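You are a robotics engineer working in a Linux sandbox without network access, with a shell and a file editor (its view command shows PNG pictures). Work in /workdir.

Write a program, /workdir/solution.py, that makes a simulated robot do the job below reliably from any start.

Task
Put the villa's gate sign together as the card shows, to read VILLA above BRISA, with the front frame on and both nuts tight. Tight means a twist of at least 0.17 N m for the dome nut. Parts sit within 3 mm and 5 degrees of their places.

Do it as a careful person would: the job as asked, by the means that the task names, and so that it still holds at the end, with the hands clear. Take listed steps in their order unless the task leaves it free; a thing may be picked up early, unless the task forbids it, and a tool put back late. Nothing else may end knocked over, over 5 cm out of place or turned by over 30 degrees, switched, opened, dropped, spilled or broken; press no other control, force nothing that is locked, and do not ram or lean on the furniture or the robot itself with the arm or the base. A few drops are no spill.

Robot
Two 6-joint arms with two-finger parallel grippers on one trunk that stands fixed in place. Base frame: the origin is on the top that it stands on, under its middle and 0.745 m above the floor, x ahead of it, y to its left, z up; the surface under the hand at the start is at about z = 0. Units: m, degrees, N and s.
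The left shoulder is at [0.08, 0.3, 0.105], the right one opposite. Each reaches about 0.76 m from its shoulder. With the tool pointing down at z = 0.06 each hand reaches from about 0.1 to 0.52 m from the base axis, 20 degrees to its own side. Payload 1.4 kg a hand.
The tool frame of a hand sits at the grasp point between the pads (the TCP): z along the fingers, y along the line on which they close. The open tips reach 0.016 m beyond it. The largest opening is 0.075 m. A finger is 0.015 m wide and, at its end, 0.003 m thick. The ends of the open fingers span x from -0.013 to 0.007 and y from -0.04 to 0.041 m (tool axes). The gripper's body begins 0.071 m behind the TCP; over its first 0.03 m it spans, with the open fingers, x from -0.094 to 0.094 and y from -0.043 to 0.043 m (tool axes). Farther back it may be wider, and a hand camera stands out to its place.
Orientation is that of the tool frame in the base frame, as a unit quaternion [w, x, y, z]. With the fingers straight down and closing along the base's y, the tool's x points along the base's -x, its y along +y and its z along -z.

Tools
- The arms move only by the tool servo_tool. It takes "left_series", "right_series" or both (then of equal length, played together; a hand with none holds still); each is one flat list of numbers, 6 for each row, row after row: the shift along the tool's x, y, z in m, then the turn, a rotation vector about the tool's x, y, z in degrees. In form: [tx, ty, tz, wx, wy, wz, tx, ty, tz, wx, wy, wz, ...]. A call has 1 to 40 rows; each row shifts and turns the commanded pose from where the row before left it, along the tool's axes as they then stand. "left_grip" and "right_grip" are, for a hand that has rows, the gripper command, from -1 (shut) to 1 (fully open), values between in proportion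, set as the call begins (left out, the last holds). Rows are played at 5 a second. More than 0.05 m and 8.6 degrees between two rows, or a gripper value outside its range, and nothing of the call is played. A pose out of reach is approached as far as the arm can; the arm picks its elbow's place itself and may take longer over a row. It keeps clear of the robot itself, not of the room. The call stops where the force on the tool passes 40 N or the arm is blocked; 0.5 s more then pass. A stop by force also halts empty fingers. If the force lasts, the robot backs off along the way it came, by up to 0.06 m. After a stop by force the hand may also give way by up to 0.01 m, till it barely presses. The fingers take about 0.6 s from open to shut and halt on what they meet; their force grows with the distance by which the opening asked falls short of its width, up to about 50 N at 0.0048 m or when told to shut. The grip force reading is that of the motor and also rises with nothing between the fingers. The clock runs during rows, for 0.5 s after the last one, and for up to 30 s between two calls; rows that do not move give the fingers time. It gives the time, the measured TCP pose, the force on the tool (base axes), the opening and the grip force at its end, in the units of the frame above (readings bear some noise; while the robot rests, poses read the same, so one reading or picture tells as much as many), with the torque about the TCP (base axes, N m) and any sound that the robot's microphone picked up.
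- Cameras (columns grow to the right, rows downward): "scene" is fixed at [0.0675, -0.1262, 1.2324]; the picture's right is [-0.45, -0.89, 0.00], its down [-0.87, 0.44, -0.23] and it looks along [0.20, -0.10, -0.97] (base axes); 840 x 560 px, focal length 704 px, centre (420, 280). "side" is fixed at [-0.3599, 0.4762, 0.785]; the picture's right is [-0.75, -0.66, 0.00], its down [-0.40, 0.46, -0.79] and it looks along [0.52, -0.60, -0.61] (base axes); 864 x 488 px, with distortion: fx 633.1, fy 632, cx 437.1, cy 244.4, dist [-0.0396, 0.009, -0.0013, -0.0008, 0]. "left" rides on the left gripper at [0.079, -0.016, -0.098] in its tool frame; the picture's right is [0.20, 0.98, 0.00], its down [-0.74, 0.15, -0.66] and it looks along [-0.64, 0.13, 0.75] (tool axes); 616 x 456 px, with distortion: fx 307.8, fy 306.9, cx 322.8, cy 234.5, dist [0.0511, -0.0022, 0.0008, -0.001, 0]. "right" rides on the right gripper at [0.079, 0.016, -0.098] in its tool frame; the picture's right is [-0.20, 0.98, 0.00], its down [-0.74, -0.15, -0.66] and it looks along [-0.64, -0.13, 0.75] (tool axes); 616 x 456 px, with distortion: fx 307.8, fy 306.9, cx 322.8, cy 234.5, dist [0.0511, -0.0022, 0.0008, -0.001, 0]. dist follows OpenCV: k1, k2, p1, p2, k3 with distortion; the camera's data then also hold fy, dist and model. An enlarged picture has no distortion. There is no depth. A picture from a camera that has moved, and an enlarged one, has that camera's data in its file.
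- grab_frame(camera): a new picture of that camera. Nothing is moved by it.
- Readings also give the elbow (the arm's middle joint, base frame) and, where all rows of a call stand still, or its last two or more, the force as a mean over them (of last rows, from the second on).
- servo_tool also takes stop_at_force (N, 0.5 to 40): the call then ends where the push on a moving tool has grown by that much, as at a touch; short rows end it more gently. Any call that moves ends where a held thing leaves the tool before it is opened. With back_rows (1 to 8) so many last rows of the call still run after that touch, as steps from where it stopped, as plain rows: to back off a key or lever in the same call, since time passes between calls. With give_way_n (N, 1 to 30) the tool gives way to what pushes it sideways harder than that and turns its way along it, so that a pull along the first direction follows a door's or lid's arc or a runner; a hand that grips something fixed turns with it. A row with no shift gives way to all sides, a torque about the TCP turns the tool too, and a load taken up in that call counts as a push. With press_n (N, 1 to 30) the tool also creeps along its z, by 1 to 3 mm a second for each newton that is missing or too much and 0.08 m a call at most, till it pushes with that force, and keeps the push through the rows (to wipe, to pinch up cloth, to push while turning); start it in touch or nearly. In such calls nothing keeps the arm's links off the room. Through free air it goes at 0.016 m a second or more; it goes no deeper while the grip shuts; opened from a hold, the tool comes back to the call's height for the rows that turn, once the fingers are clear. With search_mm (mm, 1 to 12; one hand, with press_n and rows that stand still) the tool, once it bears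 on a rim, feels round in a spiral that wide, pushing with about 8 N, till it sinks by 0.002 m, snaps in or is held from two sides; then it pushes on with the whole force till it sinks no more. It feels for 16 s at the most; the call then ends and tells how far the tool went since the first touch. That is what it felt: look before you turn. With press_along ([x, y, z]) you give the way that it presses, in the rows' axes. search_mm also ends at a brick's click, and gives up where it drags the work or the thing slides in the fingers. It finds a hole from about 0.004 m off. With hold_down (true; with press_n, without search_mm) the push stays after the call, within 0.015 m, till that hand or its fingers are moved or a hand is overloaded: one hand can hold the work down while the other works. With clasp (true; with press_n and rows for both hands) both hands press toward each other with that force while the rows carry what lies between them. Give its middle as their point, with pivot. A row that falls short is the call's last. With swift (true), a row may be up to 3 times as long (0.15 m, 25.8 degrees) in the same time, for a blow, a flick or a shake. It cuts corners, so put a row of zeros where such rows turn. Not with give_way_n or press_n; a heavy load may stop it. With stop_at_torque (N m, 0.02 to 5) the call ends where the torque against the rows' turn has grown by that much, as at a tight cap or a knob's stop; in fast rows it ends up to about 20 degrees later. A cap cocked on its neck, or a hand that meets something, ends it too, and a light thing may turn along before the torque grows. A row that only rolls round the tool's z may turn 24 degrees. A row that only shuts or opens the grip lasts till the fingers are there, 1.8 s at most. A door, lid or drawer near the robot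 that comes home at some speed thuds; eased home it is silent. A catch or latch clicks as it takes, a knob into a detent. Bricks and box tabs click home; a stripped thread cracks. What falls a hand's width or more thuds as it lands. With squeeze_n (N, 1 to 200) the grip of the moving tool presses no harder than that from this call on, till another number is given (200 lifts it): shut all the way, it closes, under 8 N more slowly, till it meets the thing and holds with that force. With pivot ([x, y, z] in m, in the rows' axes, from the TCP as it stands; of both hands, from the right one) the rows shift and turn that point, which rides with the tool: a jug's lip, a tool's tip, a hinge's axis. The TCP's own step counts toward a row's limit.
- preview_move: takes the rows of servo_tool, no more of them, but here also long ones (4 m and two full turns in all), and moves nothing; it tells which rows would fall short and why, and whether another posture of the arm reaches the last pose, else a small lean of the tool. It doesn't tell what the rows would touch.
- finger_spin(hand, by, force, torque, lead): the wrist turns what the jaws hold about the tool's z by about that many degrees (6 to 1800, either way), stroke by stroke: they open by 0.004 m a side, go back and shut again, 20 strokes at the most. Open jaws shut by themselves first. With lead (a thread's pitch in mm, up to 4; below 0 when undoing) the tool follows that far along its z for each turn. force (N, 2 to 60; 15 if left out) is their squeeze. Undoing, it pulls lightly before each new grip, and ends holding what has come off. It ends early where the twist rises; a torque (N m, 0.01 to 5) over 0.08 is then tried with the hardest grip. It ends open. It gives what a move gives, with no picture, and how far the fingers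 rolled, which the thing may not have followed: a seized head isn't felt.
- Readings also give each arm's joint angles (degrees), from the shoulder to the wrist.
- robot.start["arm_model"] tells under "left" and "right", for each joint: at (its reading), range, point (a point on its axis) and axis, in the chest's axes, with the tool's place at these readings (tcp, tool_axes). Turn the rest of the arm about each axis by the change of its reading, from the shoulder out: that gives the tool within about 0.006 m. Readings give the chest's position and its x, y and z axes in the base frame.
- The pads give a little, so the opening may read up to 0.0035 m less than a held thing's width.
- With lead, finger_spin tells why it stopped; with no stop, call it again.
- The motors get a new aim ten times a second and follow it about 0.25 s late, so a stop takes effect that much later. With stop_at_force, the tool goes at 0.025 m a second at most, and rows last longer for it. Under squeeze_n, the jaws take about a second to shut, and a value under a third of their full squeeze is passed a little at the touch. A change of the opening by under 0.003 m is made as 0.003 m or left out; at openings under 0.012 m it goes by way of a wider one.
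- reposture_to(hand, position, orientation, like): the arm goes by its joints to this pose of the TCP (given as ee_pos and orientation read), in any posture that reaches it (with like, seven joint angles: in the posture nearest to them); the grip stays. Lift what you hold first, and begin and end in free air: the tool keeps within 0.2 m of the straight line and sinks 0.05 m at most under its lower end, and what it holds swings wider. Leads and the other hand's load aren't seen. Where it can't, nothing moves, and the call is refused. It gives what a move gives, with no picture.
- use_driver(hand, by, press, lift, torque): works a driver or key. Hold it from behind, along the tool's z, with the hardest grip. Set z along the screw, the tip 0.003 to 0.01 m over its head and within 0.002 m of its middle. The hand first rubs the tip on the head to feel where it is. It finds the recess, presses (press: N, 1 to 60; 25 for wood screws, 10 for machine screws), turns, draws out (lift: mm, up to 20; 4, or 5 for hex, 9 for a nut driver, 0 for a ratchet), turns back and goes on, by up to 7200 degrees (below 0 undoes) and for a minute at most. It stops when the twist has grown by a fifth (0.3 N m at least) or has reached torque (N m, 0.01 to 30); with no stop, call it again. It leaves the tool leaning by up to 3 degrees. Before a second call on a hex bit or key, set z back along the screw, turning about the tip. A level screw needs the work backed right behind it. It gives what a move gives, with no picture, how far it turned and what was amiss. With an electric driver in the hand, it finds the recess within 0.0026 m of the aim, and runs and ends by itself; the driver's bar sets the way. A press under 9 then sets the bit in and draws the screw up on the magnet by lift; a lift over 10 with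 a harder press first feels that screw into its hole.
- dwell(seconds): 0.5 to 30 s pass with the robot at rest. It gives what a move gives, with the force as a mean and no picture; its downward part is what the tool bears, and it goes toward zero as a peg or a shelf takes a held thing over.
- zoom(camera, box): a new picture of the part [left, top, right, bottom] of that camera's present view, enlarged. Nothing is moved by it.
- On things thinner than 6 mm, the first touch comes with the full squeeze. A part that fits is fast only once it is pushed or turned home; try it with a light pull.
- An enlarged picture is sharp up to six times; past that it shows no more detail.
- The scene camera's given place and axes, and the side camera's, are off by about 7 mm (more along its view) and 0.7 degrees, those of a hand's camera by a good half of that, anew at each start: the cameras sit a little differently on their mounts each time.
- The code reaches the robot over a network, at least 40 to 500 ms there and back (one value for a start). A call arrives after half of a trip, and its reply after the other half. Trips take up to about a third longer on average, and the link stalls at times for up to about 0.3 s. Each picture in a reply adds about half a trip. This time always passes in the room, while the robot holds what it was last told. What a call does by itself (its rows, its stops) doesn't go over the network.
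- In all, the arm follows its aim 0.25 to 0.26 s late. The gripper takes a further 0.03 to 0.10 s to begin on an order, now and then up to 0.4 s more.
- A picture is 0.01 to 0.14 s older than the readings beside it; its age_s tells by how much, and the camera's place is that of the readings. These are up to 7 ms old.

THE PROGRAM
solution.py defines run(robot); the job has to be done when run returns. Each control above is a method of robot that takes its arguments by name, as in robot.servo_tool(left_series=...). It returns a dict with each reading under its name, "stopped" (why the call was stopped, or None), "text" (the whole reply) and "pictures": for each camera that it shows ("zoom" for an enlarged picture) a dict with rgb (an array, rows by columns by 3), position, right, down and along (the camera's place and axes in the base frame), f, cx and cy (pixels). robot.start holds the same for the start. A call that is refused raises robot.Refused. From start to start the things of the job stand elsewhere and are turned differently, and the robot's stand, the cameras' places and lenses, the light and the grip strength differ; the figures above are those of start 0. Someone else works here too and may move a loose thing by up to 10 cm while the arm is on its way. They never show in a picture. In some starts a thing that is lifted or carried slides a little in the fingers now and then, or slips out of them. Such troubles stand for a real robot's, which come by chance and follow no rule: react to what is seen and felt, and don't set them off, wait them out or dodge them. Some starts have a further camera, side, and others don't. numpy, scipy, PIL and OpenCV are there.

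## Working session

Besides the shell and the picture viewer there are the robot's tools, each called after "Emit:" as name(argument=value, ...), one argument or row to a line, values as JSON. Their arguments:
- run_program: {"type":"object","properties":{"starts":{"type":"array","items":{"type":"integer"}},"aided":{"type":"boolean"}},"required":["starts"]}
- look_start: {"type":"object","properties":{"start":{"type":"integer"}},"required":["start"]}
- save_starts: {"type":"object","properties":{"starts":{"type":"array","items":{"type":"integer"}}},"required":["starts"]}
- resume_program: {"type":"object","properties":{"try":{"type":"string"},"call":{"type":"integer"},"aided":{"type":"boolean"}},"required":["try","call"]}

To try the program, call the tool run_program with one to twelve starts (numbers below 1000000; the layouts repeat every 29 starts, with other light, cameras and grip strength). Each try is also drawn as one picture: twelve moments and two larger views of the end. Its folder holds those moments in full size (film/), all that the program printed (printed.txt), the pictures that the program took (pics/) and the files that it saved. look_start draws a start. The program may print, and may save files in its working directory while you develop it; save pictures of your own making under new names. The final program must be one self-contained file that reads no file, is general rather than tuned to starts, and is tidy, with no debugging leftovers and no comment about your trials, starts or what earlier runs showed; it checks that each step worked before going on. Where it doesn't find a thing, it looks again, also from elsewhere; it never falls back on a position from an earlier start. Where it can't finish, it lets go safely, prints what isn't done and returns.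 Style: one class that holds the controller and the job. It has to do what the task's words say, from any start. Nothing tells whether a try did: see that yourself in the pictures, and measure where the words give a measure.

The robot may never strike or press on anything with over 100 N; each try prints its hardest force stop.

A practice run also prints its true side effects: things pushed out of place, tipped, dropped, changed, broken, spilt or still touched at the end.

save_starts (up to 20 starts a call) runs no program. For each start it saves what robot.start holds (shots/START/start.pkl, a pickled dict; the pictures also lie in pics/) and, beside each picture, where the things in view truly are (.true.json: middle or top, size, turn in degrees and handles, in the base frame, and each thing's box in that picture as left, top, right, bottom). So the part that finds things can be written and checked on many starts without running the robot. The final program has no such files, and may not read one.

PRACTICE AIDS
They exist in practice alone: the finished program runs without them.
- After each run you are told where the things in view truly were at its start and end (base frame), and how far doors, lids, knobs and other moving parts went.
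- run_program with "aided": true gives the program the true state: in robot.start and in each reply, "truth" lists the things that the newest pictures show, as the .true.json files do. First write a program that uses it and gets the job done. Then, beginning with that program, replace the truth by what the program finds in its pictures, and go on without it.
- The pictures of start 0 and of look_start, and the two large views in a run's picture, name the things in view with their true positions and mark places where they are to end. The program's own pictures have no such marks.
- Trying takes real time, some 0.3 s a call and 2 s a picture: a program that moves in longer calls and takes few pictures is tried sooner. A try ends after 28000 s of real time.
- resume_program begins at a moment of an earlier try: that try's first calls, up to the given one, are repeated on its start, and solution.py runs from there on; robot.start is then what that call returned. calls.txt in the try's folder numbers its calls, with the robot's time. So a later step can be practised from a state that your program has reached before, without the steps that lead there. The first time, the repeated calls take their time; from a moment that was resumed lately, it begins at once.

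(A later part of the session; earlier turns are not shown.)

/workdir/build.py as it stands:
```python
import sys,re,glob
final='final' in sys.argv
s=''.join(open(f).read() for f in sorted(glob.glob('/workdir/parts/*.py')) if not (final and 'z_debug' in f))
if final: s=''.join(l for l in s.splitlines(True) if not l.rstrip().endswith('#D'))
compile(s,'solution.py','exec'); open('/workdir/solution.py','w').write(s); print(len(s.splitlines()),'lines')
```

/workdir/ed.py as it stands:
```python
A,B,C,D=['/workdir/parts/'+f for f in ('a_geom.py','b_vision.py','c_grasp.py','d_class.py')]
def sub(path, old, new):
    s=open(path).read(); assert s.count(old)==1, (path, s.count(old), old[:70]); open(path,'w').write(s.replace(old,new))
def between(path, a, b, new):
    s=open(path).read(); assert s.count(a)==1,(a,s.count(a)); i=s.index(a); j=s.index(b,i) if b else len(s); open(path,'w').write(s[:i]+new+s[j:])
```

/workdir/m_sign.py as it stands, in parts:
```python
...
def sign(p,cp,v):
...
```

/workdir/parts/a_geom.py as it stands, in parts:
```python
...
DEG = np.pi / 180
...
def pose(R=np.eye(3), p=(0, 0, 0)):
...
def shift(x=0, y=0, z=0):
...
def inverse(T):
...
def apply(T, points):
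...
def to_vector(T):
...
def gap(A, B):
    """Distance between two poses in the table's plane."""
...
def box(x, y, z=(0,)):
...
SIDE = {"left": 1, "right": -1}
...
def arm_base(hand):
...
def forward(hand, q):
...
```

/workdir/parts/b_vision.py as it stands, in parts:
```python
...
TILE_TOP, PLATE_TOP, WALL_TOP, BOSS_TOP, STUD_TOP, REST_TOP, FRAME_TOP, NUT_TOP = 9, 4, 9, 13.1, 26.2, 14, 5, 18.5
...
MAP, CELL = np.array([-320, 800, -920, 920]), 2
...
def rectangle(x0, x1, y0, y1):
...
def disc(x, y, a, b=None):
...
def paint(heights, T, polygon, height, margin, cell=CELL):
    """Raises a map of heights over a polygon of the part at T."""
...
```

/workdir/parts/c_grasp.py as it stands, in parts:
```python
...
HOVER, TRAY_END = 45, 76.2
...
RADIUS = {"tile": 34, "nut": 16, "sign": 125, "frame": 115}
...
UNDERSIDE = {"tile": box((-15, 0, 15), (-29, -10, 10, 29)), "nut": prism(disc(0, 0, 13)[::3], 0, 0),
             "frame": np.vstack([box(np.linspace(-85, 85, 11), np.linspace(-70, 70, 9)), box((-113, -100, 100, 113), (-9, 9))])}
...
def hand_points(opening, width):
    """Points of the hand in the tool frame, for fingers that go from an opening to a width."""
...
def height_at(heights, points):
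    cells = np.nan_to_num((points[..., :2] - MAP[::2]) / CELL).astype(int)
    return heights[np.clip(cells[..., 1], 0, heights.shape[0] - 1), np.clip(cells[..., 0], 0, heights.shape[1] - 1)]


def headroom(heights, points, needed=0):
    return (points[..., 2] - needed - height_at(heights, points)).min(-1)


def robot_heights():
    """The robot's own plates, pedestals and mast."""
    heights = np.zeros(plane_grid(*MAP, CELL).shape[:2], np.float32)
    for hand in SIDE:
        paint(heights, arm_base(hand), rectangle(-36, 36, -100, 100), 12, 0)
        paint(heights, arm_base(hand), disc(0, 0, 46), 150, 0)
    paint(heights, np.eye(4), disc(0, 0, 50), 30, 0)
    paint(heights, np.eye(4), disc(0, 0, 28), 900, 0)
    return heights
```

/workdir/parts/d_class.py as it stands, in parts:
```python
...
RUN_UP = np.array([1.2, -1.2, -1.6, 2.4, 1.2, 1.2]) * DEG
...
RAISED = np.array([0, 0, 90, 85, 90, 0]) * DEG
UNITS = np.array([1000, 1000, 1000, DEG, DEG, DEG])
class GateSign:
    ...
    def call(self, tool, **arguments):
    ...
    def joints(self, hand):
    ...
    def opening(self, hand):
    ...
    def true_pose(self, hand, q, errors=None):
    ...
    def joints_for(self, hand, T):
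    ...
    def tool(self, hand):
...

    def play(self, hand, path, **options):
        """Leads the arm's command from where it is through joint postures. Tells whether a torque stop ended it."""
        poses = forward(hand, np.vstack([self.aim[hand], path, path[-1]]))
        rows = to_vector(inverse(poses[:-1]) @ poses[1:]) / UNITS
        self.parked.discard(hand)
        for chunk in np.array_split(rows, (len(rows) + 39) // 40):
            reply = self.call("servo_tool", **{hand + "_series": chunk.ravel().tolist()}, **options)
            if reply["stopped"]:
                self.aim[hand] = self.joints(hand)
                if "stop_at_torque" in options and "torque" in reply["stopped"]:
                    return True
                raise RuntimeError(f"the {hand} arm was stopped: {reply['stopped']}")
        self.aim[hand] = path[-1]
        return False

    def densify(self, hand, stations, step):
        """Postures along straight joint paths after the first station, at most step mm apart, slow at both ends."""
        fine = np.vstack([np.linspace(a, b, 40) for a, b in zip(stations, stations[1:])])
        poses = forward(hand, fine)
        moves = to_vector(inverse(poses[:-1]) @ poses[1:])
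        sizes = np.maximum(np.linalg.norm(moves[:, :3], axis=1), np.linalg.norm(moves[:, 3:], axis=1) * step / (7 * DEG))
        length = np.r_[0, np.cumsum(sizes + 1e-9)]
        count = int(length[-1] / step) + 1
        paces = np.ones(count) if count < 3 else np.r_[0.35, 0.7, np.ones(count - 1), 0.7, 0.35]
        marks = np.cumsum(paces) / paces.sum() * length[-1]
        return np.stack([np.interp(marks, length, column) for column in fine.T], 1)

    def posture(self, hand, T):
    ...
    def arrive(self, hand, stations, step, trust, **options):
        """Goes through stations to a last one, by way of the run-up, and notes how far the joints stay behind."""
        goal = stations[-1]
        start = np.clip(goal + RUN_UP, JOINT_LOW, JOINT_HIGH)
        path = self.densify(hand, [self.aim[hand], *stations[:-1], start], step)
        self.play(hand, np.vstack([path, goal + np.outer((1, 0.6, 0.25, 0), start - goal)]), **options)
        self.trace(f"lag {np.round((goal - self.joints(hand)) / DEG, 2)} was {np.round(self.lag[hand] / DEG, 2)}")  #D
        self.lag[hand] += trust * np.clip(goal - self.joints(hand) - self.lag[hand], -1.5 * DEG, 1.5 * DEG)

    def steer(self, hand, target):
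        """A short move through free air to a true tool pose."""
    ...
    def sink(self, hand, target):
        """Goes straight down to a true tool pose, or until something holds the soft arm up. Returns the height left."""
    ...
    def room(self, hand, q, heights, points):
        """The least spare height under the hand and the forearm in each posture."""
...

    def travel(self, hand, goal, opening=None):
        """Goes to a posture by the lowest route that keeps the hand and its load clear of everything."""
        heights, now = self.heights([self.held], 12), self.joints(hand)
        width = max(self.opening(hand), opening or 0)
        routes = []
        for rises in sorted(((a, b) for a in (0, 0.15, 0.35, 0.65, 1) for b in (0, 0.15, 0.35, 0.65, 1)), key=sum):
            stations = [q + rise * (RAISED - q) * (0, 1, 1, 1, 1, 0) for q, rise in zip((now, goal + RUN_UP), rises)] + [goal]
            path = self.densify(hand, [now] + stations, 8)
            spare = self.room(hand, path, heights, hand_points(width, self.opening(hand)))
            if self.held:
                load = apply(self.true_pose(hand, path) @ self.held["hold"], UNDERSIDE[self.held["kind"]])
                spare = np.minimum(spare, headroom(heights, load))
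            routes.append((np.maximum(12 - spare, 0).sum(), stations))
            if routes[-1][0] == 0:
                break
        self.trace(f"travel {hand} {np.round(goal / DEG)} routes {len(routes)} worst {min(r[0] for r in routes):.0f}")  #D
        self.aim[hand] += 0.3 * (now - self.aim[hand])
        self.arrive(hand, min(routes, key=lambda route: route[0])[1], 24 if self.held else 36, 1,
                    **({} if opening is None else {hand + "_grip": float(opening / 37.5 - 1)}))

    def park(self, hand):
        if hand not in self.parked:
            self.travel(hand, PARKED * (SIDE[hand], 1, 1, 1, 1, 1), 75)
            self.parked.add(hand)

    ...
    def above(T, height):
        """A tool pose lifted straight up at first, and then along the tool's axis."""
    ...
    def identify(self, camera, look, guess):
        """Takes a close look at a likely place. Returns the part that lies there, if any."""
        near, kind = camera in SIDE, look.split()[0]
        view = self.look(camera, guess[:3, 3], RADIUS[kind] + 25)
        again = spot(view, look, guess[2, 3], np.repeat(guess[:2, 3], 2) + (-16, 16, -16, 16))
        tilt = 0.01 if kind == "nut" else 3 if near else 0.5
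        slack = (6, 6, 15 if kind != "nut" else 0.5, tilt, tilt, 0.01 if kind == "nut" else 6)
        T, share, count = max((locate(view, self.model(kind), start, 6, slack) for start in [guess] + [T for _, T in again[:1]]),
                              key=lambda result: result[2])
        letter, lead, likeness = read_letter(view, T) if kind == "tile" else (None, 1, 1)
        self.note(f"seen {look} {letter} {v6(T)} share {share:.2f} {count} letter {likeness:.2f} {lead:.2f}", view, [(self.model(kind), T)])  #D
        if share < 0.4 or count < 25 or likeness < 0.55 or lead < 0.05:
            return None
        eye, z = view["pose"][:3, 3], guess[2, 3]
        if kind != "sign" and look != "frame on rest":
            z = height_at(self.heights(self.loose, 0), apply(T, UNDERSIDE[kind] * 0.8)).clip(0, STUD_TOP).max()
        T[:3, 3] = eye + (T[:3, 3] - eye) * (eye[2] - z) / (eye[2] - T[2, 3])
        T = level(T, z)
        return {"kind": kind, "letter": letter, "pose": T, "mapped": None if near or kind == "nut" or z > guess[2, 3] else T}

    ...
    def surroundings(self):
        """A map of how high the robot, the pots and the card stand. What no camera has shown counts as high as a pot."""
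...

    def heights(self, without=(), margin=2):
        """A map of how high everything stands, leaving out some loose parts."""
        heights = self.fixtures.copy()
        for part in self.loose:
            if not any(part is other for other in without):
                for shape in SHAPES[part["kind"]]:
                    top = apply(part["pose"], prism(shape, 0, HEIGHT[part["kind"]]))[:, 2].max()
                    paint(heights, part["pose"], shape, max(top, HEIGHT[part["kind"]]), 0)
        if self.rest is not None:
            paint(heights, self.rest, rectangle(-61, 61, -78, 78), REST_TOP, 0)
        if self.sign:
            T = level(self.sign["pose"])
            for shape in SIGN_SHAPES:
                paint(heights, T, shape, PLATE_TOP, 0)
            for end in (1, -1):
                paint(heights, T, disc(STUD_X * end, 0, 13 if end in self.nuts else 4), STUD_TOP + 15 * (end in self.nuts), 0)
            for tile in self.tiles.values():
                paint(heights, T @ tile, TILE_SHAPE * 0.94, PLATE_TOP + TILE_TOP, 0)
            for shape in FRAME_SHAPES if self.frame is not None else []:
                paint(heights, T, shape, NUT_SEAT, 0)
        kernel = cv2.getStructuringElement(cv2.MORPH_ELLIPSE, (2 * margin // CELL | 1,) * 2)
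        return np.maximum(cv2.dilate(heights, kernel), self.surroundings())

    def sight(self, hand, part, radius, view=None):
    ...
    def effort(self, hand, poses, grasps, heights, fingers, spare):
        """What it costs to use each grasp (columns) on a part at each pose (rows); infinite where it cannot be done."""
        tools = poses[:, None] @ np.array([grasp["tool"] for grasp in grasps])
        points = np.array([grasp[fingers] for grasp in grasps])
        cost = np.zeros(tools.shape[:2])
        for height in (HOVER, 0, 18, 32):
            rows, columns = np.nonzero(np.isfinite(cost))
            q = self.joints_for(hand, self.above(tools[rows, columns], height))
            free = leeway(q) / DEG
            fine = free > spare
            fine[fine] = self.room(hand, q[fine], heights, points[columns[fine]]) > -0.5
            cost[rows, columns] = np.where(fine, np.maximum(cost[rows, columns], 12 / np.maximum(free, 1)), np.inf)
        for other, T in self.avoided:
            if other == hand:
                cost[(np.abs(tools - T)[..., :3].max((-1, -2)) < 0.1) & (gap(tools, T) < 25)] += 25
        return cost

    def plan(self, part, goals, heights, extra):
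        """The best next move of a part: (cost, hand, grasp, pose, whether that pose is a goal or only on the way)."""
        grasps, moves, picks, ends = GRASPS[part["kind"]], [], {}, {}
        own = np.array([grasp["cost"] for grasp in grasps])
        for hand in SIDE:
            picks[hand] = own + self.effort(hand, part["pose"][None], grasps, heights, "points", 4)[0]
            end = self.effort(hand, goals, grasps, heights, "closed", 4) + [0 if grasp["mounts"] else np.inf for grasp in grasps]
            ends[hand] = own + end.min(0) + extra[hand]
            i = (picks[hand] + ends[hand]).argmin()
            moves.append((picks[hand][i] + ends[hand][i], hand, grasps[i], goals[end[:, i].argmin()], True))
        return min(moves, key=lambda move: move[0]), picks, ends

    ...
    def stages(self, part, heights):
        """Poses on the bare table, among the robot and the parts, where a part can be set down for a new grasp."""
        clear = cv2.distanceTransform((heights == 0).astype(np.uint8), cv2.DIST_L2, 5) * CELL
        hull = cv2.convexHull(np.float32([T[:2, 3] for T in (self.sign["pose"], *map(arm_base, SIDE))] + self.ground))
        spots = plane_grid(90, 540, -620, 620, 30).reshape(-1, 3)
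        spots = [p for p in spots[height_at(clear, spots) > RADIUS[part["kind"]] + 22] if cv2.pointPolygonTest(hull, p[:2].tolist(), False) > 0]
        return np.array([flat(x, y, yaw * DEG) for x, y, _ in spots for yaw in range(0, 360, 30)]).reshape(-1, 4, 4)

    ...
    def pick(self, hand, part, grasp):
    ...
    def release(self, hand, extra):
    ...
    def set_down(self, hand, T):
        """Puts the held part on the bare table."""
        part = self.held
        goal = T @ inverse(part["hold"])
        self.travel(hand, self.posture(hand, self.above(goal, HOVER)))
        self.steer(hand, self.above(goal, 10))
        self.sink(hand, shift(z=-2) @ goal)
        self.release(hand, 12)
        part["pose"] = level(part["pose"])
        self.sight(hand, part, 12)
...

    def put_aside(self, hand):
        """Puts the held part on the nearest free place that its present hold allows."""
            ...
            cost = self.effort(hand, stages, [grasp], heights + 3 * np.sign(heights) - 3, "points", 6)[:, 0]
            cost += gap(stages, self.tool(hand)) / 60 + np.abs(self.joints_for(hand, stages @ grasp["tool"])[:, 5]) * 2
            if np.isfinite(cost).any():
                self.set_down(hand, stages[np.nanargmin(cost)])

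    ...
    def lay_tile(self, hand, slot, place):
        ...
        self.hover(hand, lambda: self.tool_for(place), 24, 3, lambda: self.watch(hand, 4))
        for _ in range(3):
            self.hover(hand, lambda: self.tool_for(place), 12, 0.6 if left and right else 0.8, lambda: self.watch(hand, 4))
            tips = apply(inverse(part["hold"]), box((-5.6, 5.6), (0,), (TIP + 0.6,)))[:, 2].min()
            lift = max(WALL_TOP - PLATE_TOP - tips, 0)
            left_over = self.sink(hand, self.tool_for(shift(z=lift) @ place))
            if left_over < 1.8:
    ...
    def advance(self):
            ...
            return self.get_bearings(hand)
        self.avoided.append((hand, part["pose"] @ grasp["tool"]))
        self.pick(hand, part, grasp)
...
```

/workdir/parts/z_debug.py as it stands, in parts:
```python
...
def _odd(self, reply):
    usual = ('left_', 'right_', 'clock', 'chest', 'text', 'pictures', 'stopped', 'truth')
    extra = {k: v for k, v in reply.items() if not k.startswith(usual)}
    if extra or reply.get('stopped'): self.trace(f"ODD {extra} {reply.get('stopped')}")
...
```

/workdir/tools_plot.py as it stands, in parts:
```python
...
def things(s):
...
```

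```bash
cd /workdir && python3 - <<'EOF'
from ed import *
between(D,'    def play(self','    def densify','''    def rows(self, hand, path):
        poses = forward(hand, np.vstack([self.aim[hand], path]))
        return to_vector(inverse(poses[:-1]) @ poses[1:]) / UNITS

    def play(self, hand, path, **options):
        """Leads the arm's command from where it is through joint postures. Tells whether a torque stop ended it."""
        rows = self.rows(hand, np.vstack([path, path[-1]]))
        self.parked.discard(hand)
        for chunk in np.array_split(rows, (len(rows) + 39) // 40):
            reply = self.call("servo_tool", **{hand + "_series": chunk.ravel().tolist()}, **options)
            stopped = reply["stopped"] or next((key for key in reply if "out of reach" in key), None)
            if stopped:
                self.aim[hand] = self.joints(hand)
                if "stop_at_torque" in options and "torque" in stopped:
                    return True
                raise RuntimeError(f"the {hand} arm was stopped: {stopped}")
        self.aim[hand] = path[-1]
        return False

    def allowed(self, hand, stations, then=np.zeros((0, 6))):
        """Whether the robot would go through stations and on to further postures without coming too near itself."""
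        path = self.densify(hand, [self.aim[hand], *stations], 12)
        path = np.vstack([path[np.unique(np.linspace(0, len(path) - 1, 39 - len(then)).round().astype(int))], then])
        if np.isnan(path).any():
            return False
        reply = self.call("preview_move", **{hand + "_series": self.rows(hand, path).ravel().tolist()})
        return not any("fall short" in key for key in reply)

''')
sub(D,'''        self.lag[hand] += trust * np.clip(goal - self.joints(hand) - self.lag[hand], -1.5 * DEG, 1.5 * DEG)
''','''        change = np.clip(goal - self.joints(hand) - self.lag[hand], -1.5 * DEG, 1.5 * DEG)
        self.lag[hand] = np.clip(self.lag[hand] + trust * change, -3.5 * DEG, 3.5 * DEG)
''')
between(D,'    def travel(self','    def park(self','''    def routes(self, hand, goal, opening=None):
        """A few routes to a posture, as lists of stations: first the lowest that keep the hand and its load clear."""
        heights, now = self.heights([self.held], 12), self.joints(hand)
        points = hand_points(max(self.opening(hand), opening or 0), self.opening(hand))
        routes = []
        for rises in sorted(((a, b) for a in (0, 0.15, 0.35, 0.65, 1) for b in (0, 0.15, 0.35, 0.65, 1)), key=sum):
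            stations = [q + rise * (RAISED - q) * (0, 1, 1, 1, 1, 0) for q, rise in zip((now, goal + RUN_UP), rises)] + [goal]
            path = self.densify(hand, [now] + stations, 8)
            spare = self.room(hand, path, heights, points)
            if self.held:
                load = apply(self.true_pose(hand, path) @ self.held["hold"], UNDERSIDE[self.held["kind"]])
                spare = np.minimum(spare, headroom(heights, load))
            routes.append((np.maximum(12 - spare, 0).sum(), stations))
        routes.sort(key=lambda route: route[0])
        self.trace(f"routes {hand} {np.round(goal / DEG)} worst {routes[0][0]:.0f}")  #D
        return [stations for cost, stations in routes[:6] if cost <= 1.5 * routes[0][0] + 20]

    def travel(self, hand, goal, opening=None):
        routes = self.routes(hand, goal, opening)
        route = next((route for route in routes if self.allowed(hand, route)), routes[0])
        self.arrive(hand, route, 24 if self.held else 36, 1, **({} if opening is None else {hand + "_grip": float(opening / 37.5 - 1)}))

''')
sub(D,'z = height_at(self.heights(self.loose, 0), apply(T, UNDERSIDE[kind] * 0.8)).clip(0, STUD_TOP).max()','z = height_at(self.things(self.loose), apply(T, UNDERSIDE[kind] * 0.8)).max()')
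sub(D,'''    def heights(self, without=(), margin=2):
        """A map of how high everything stands, leaving out some loose parts."""
        heights = self.fixtures.copy()
''','''    def things(self, without):
        """A map of how high the things of the job stand, leaving out some loose parts."""
        heights = np.zeros_like(self.fixtures)
''')
sub(D,'''        kernel = cv2.getStructuringElement(cv2.MORPH_ELLIPSE, (2 * margin // CELL | 1,) * 2)
        return np.maximum(cv2.dilate(heights, kernel), self.surroundings())
''','''        return heights

    def heights(self, without=(), margin=2):
        kernel = cv2.getStructuringElement(cv2.MORPH_ELLIPSE, (2 * margin // CELL | 1,) * 2)
        return np.maximum(cv2.dilate(np.maximum(self.things(without), self.fixtures), kernel), self.surroundings())
''')
between(D,'''            cost[rows, columns] = np.where(fine''','    def plan(self','''            strain = 12 / np.maximum(free, 1) + np.maximum(q[:, 2] / DEG - 136, 0)
            cost[rows, columns] = np.where(fine, np.maximum(cost[rows, columns], strain), np.inf)
        for other, T, penalty in self.avoided:
            if other == hand:
                cost[(np.abs(tools - T)[..., :3, :3].max((-1, -2)) < 0.1) & (gap(tools, T) < 10)] += penalty
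        return cost

    def penalty(self, hand, T):
        """What it costs that the robot may refuse to come so near itself as a tool pose needs."""
        route = self.routes(hand, self.posture(hand, self.above(T, HOVER)))[0]
        for margin, cost in ((7, 0), (2, 10)):
            postures = self.joints_for(hand, np.array([pose(p=offset) @ self.above(T, height) for height in (15, 0)
                                                       for offset in box((-margin, margin), (-margin, margin))]))
            if self.allowed(hand, route, np.vstack([route[-1] + RUN_UP, postures[:4] + RUN_UP, postures])):
                return cost
        return np.inf

''')
sub(D,'''        spots = [p for p in spots[height_at(clear, spots) > RADIUS[part["kind"]] + 22] if cv2.pointPolygonTest(hull, p[:2].tolist(), False) > 0]
''','''        spots = spots[(height_at(clear, spots) > RADIUS[part["kind"]] + 22) & (np.hypot(*spots.T[:2]) > 200)]
        spots = [p for p in spots if cv2.pointPolygonTest(hull, p[:2].tolist(), False) > 0
                 and all(gap(pose(p=p), arm_base(hand)) > 190 for hand in SIDE)]
''')
between(D,'        self.steer(hand, self.above(goal, 10))','        self.release(hand, 12)\n        part["pose"] = level','''        self.steer(hand, self.above(goal, 28))
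        if self.sink(hand, shift(z=-2) @ goal) > 6.5:
            paint(self.scenery, T, disc(0, 0, RADIUS[part["kind"]]), STUD_TOP, 0)
            raise RuntimeError("something lies where the table was bare")
''')
sub(D,'''            cost += gap(stages, self.tool(hand)) / 60 + np.abs(self.joints_for(hand, stages @ grasp["tool"])[:, 5]) * 2
''','''            cost += np.abs(gap(stages, self.sign["pose"]) - 270) / 15 + gap(stages, self.tool(hand)) / 100
''')
sub(D,'self.set_down(hand, stages[np.nanargmin(cost)])','self.set_down(hand, stages[cost.argmin()])')
between(D,'''        self.avoided.append((hand, part["pose"] @ grasp["tool"]))''','''        if final:
            finish(''','''        tool = part["pose"] @ grasp["tool"]
        if not any(other == hand and np.allclose(tool, T) for other, T, _ in self.avoided):
            self.avoided.append((hand, tool, self.penalty(hand, tool)))
            if self.avoided[-1][2]:
                self.trace(f"penalty {self.avoided[-1][2]}")  #D
                return
        self.avoided.append((hand, tool, 25))
        self.pick(hand, part, grasp)
        self.avoided[-1] = hand, target @ grasp["tool"], 8
''')
sub(D,'''        if self.held:
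            with suppress(*troubles):
                self.put_aside(self.held["hand"])
''','''        for _ in range(3):
            with suppress(*troubles):
                if self.held:
                    self.put_aside(self.held["hand"])
''')
sub(C,'rectangle(-36, 36, -100, 100), 12, 0)','rectangle(-38, 38, -102, 102), 20, 0)')
EOF
sed -i "s/extra = {k: v for k, v in reply.items() if not k.startswith(usual)}/extra = {k: str(v)[:90] for k, v in reply.items() if not k.startswith(usual) and 'allow a turn' not in k and 'every row' not in k}/" parts/z_debug.py
python3 build.py && time python3 offline.py $(seq 0 28)
```

```text
1572 lines
0 tR1 tR1 tR1 tR9 tR1 tR1 tL11> tR1 tR5 tR9 tR2 fR5 nR1 nR14> nR0 3s
1 tR3 tL1 tR1 tR1 tR4 tL4 tR10 tL13> tL2 tR15> tR1 tR9 fR2 nL1 nL9> nR0 3s
2 tR1 tR1 tR4 tR2 tL5 tR9> tR1 tR3 tL10> tR1 tL19> tR1 tR17> tR1 fR2 nL9> nR0 nL11> nR1 5s
3 tR2 tR2 tR1 tR1 tR2 tR2 tR6 tR1 tR1 tR10 fR6 nR0 nR0 2s
4 tL2 tL1 tR2 tL1 tL7 tR10> tR1 tL15> tL1 tL3 tL5 tR15 fR12 nL0 nL10> nR1 4s
5 tL1 tL2 tL2 tL1 tL5 tR9 tR10> tL1 tL1 tR11> tR2 tL12> tL1 fR2 nL0 nL10> nR0 4s
6 tR1 tR1 tR1 tR1 tR1 tL9 tR1 tR10> tR1 tR1 tL11> tR1 fR15 nR1 nR1 3s
7 tL2 tL2 tL1 tR10> tR1 tR1 tR10 tL10> tL2 tR1 tR10> tR1 tR12> tR1 fR3 nL1 nL10> nR0 4s
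8 tL9> tL1 tL1 tR9 tR10> tR2 tL2 tL5 tR10> tR1 tL12> tL1 tR11> tL1 tL15> tL1 fR3 nL0 nL10> nR1 5s
9 tR1 tR11 tR11> tR1 tR2 tR3 tR1 tL13> tR1 tR14 tR4 tL14> tR1 fR2 nR1 nL12> nR1 5s
10 tR2 tR1 tR3 tR1 tR2 tR11 tR9 tL11> tR1 tR3 tL14> tR2 fR1 nL10> nR0 nL10> nR1 4s
11 tL1 tR2 tL2 tR3 tL1 tL9 tR11> tL1 tL2 tL2 tL12> tR1 fR2 nL0 nL12> nR0 3s
12 tR1 tR1 tR3 tR10> tR1 tR6 tL3 tR13> tR1 tR1 tR5 tL13> tR1 fR3 nL10> nR0 nL10> nR1 5s
13 tR2 tR4 tR2 tR1 tL13> tR1 tL5 tR17> tR2 tL10> tL2 tR1 tR10> tR1 fR3 nL1 nR15> nR0 4s
14 tL2 tR1 tR2 tR2 tL2 tL10> tL1 tR14 tL3 tR13> tR1 tR10> tR1 fR1 nL0 nR1 4s
15 tR2 tR2 tR3 tR13> tR1 tL11> tR1 tL3 tL18> tL2 tR1 tR5 tR12> tR1 fR3 nL1 nL9> nR0 5s
16 tL1 tL3 tL1 tL1 tL11> tL1 tL7 tL13> tL1 tL1 tR13> tL1 tL15> tL1 fR14> fL2 nL0 nL1 3s
17 tL2 tL2 tL3 tL12> tL1 tL7 tR2 tL15> tL1 tL2 tL2 tR10> tL1 fR12> fL2 nL0 nL2 4s
18 tR2 tL11> tL2 tL2 tL4 tR11> tL1 tL11> tL1 tL11> tL1 tR15 tL2 tR15> tR2 fR13 nL0 nL10> nR1 5s
19 tL1 tL1 tL1 tL1 tL2 tR10> tL1 tL12> tL1 tL14> tL1 tL1 tR11> tL1 fR12> fL2 nL0 nL1 3s
20 tL1 tL1 tL1 tL1 tL3 tL1 tL10 tL1 tL10 tL3 fR12> fL1 nL0 nL1 2s
21 tL1 tL1 tL2 tL1 tR11> tL2 tL1 tL13 tL13> tL1 tL2 tL9 fR15 nL0 nL1 4s
22 tR1 tL1 tL2 tR4 tL5 tR3 tL1 tR1 tR12> tR1 tL11> tL2 fR1 nL0 nL10> nR0 3s
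23 tL1 tL1 tL2 tL2 tL3 tL3 tL11 tL7 tR11> tL1 tR6 fR15 nL0 nL1 3s
24 tR2 tL2 tL3 tL5 tL3 tR10> tL2 tL1 tL1 tR11> tL1 tL15 fR14> fL2 nL0 nL1 2s
25 tR2 tR3 tL9 tR12 tR1 tL3 tL11> tL2 tR1 tL5 tR4 fR11 nL1 nL11> nR0 4s
26 tR1 tR2 tL6 tR1 tR1 tR3 tR11 tL5 tR6 tR5 fR2 nR0 nR11> nR1 2s
27 tR1 tR1 tL2 tR10 tR10> tR2 tR2 tR2 tL13> tL2 tL16 no part is within reach 2s
28 tL7 tL6 tL1 tL1 tL10 tR10> tR2 tR18> tL1 tL2 tR18> tL2 tL16> tL1 fR4 nL0 nL1 4s
real	1m49.063s
user	1m43.437s
sys	0m2.860s
```

```bash
cd /workdir && cat > sb.py <<'EOF'
"""sb.py run-glob [context] : setbacks and oddities of runs"""
import sys,glob,re
ctx=int(sys.argv[2]) if len(sys.argv)>2 else 4
for d in sorted(glob.glob('/workdir/runs/'+sys.argv[1])):
    L=[l.rstrip() for l in open(d+'/trace.txt')]
    K=[l for l in L if ' seen ' not in l and ' lag ' not in l]
    print('#####',d.split('/')[-1],'moves',sum('==' in l for l in L),'hovers',sum(' hover ' in l for l in L),'penalties',[l.split()[-1] for l in L if 'penalty' in l])
    for i,l in enumerate(K):
        if 'SETBACK' in l:
            last=[k for k in K[:i] if '==' in k][-1:]
            for k in dict.fromkeys(last+K[max(0,i-ctx):i+1]): print('  ',k[:140])
            print()
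        elif 'ODD' in l and 'torque grew' not in l and 'would fall' not in l or 'survey: missing' in l and '{}' not in l: print('  ',l[:170])
EOF
rm -rf runs/00[3-7]* runs/009* runs/01[01]*
```

```text
(no output)
```

Emit:
run_program(
  starts=[3,4,5],
)

```text
start 3: the program ran to its end; ended at 1201 s after 712 calls; force stops 0; side effects: none; picture: runs/025_start3/film.png
truly, at the start (base frame, m): letter tile middle [0.083, -0.485, 0.005], turned -17.0 degrees; letter tile middle [0.481, -0.325, 0.005], turned -143.0 degrees; letter tile middle [0.502, -0.174, 0.005], turned -131.0 degrees; letter tile middle [0.286, -0.054, 0.005], turned 39.0 degrees; letter tile middle [0.206, -0.66, 0.005], turned 19.0 degrees; letter tile middle [0.422, 0.099, 0.005], turned 88.0 degrees; letter tile middle [0.567, -0.355, 0.005], turned -145.0 degrees; letter tile middle [0.321, -0.557, 0.005], turned -102.0 degrees; letter tile middle [0.215, 0.049, 0.005], turned 80.0 degrees; letter tile middle [0.093, -0.114, 0.005], turned 85.0 degrees; front frame middle [0.485, -0.56, 0.017], turned -82.0 degrees; dome nut middle [0.392, -0.094, 0.009], turned 104.0 degrees; dome nut middle [0.3, 0.019, 0.009], turned -61.0 degrees; clay flower pot middle [0.435, 0.25, 0.043], turned -90.0 degrees; sign back middle [0.334, -0.25, 0.013], turned -90.0 degrees; frame rest middle [0.485, -0.56, 0.007], turned -82.0 degrees
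truly, at the end (base frame, m): letter tile middle [0.354, -0.19, 0.008], turned -90.0 degrees; letter tile middle [0.287, -0.249, 0.008], turned -90.0 degrees; letter tile middle [0.354, -0.252, 0.008], turned -90.0 degrees; letter tile middle [0.353, -0.282, 0.008], turned -90.0 degrees; letter tile middle [0.353, -0.312, 0.008], turned -90.0 degrees; letter tile middle [0.287, -0.189, 0.008], turned -90.0 degrees; letter tile middle [0.287, -0.219, 0.008], turned -90.0 degrees; letter tile middle [0.353, -0.222, 0.008], turned -90.0 degrees; letter tile middle [0.286, -0.279, 0.008], turned -90.0 degrees; letter tile middle [0.286, -0.311, 0.008], turned -90.0 degrees; front frame middle [0.32, -0.25, 0.015], turned 90.0 degrees; dome nut middle [0.319, -0.35, 0.027], turned -136.0 degrees; dome nut middle [0.321, -0.15, 0.027], turned 88.0 degrees
Setback: the frame does not go over the studs
The sign is together and both nuts are tight.

start 4: the program ran to its end; ended at 1445 s after 693 calls; force stops 0; side effects: none; picture: runs/025_start4/film.png
truly, at the start (base frame, m): letter tile middle [0.269, -0.4, 0.005], turned -177.0 degrees; letter tile middle [0.118, 0.193, 0.005], turned -27.0 degrees; letter tile middle [0.507, 0.012, 0.005], turned 43.0 degrees; letter tile middle [0.506, 0.141, 0.005], turned -84.0 degrees; letter tile middle [0.385, -0.174, 0.005], turned 18.0 degrees; letter tile middle [0.192, 0.071, 0.005], turned -58.0 degrees; letter tile middle [0.153, -0.107, 0.005], turned -145.0 degrees; letter tile middle [0.169, -0.304, 0.005], turned -129.0 degrees; letter tile middle [0.233, 0.357, 0.005], turned -64.0 degrees; letter tile middle [0.344, 0.394, 0.005], turned 133.0 degrees; front frame middle [0.54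, -0.253, 0.017], turned -83.0 degrees; dome nut middle [0.321, 0.251, 0.009], turned -107.0 degrees; dome nut middle [0.484, 0.253, 0.009], turned -52.0 degrees; frame rest middle [0.54, -0.253, 0.007], turned -83.0 degrees; clay flower pot middle [0.405, -0.47, 0.038], turned -90.0 degrees; clay flower pot middle [0.435, 0.55, 0.043], turned -90.0 degrees
truly, at the end (base frame, m): letter tile middle [0.353, 0.111, 0.008], turned -91.0 degrees; letter tile middle [0.285, 0.052, 0.008], turned -90.0 degrees; letter tile middle [0.353, 0.049, 0.008], turned -90.0 degrees; letter tile middle [0.353, 0.019, 0.008], turned -90.0 degrees; letter tile middle [0.285, -0.01, 0.008], turned -90.0 degrees; letter tile middle [0.287, 0.112, 0.008], turned -90.0 degrees; letter tile middle [0.286, 0.082, 0.008], turned -90.0 degrees; letter tile middle [0.353, 0.079, 0.008], turned -90.0 degrees; letter tile middle [0.285, 0.021, 0.008], turned -91.0 degrees; letter tile middle [0.353, -0.011, 0.008], turned -90.0 degrees; front frame middle [0.32, 0.05, 0.015], turned 89.0 degrees; dome nut middle [0.32, 0.15, 0.027], turned -129.0 degrees; dome nut middle [0.319, -0.05, 0.027], turned 97.0 degrees
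The sign is together and both nuts are tight.

start 5: the program ran to its end; ended at 1425 s after 795 calls; force stops 0; side effects: none; picture: runs/025_start5/film.png
truly, at the start (base frame, m): letter tile middle [0.279, -0.27, 0.005], turned -21.0 degrees; letter tile middle [0.336, 0.254, 0.005], turned 39.0 degrees; letter tile middle [0.191, -0.119, 0.005], turned -79.0 degrees; letter tile middle [0.171, -0.022, 0.005], turned -65.0 degrees; letter tile middle [0.533, -0.054, 0.005], turned -157.0 degrees; letter tile middle [0.192, 0.443, 0.005], turned 46.0 degrees; letter tile middle [0.049, -0.13, 0.005], turned -22.0 degrees; letter tile middle [0.22, -0.362, 0.005], turned 22.0 degrees; letter tile middle [0.527, 0.399, 0.005], turned 101.0 degrees; letter tile middle [0.531, 0.15, 0.005], turned 25.0 degrees; front frame middle [0.462, -0.269, 0.017], turned -80.0 degrees; dome nut middle [0.469, 0.118, 0.009], turned 0.0 degrees; dome nut middle [0.436, 0.3, 0.009], turned -45.0 degrees; frame rest middle [0.462, -0.269, 0.007], turned -80.0 degrees; clay flower pot middle [0.405, -0.47, 0.038], turned -90.0 degrees; clay flower pot middle [0.435, 0.55, 0.043], turned -90.0 degrees
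truly, at the end (base frame, m): letter tile middle [0.353, 0.11, 0.008], turned -90.0 degrees; letter tile middle [0.353, 0.08, 0.008], turned -90.0 degrees; letter tile middle [0.353, 0.049, 0.008], turned -90.0 degrees; letter tile middle [0.353, 0.019, 0.008], turned -90.0 degrees; letter tile middle [0.286, -0.009, 0.008], turned -90.0 degrees; letter tile middle [0.286, 0.112, 0.008], turned -90.0 degrees; letter tile middle [0.287, 0.082, 0.008], turned -90.0 degrees; letter tile middle [0.287, 0.052, 0.008], turned -90.0 degrees; letter tile middle [0.286, 0.022, 0.008], turned -90.0 degrees; letter tile middle [0.353, -0.011, 0.008], turned -90.0 degrees; front frame middle [0.32, 0.05, 0.015], turned 89.0 degrees; dome nut middle [0.319, -0.05, 0.027], turned -64.0 degrees; dome nut middle [0.32, 0.15, 0.027], turned -84.0 degrees
Setback: the fingers do not get down to the tile
Setback: the tile does not go down into its row
Setback: the tile is not where it was
The sign is together and both nuts are tight.
```

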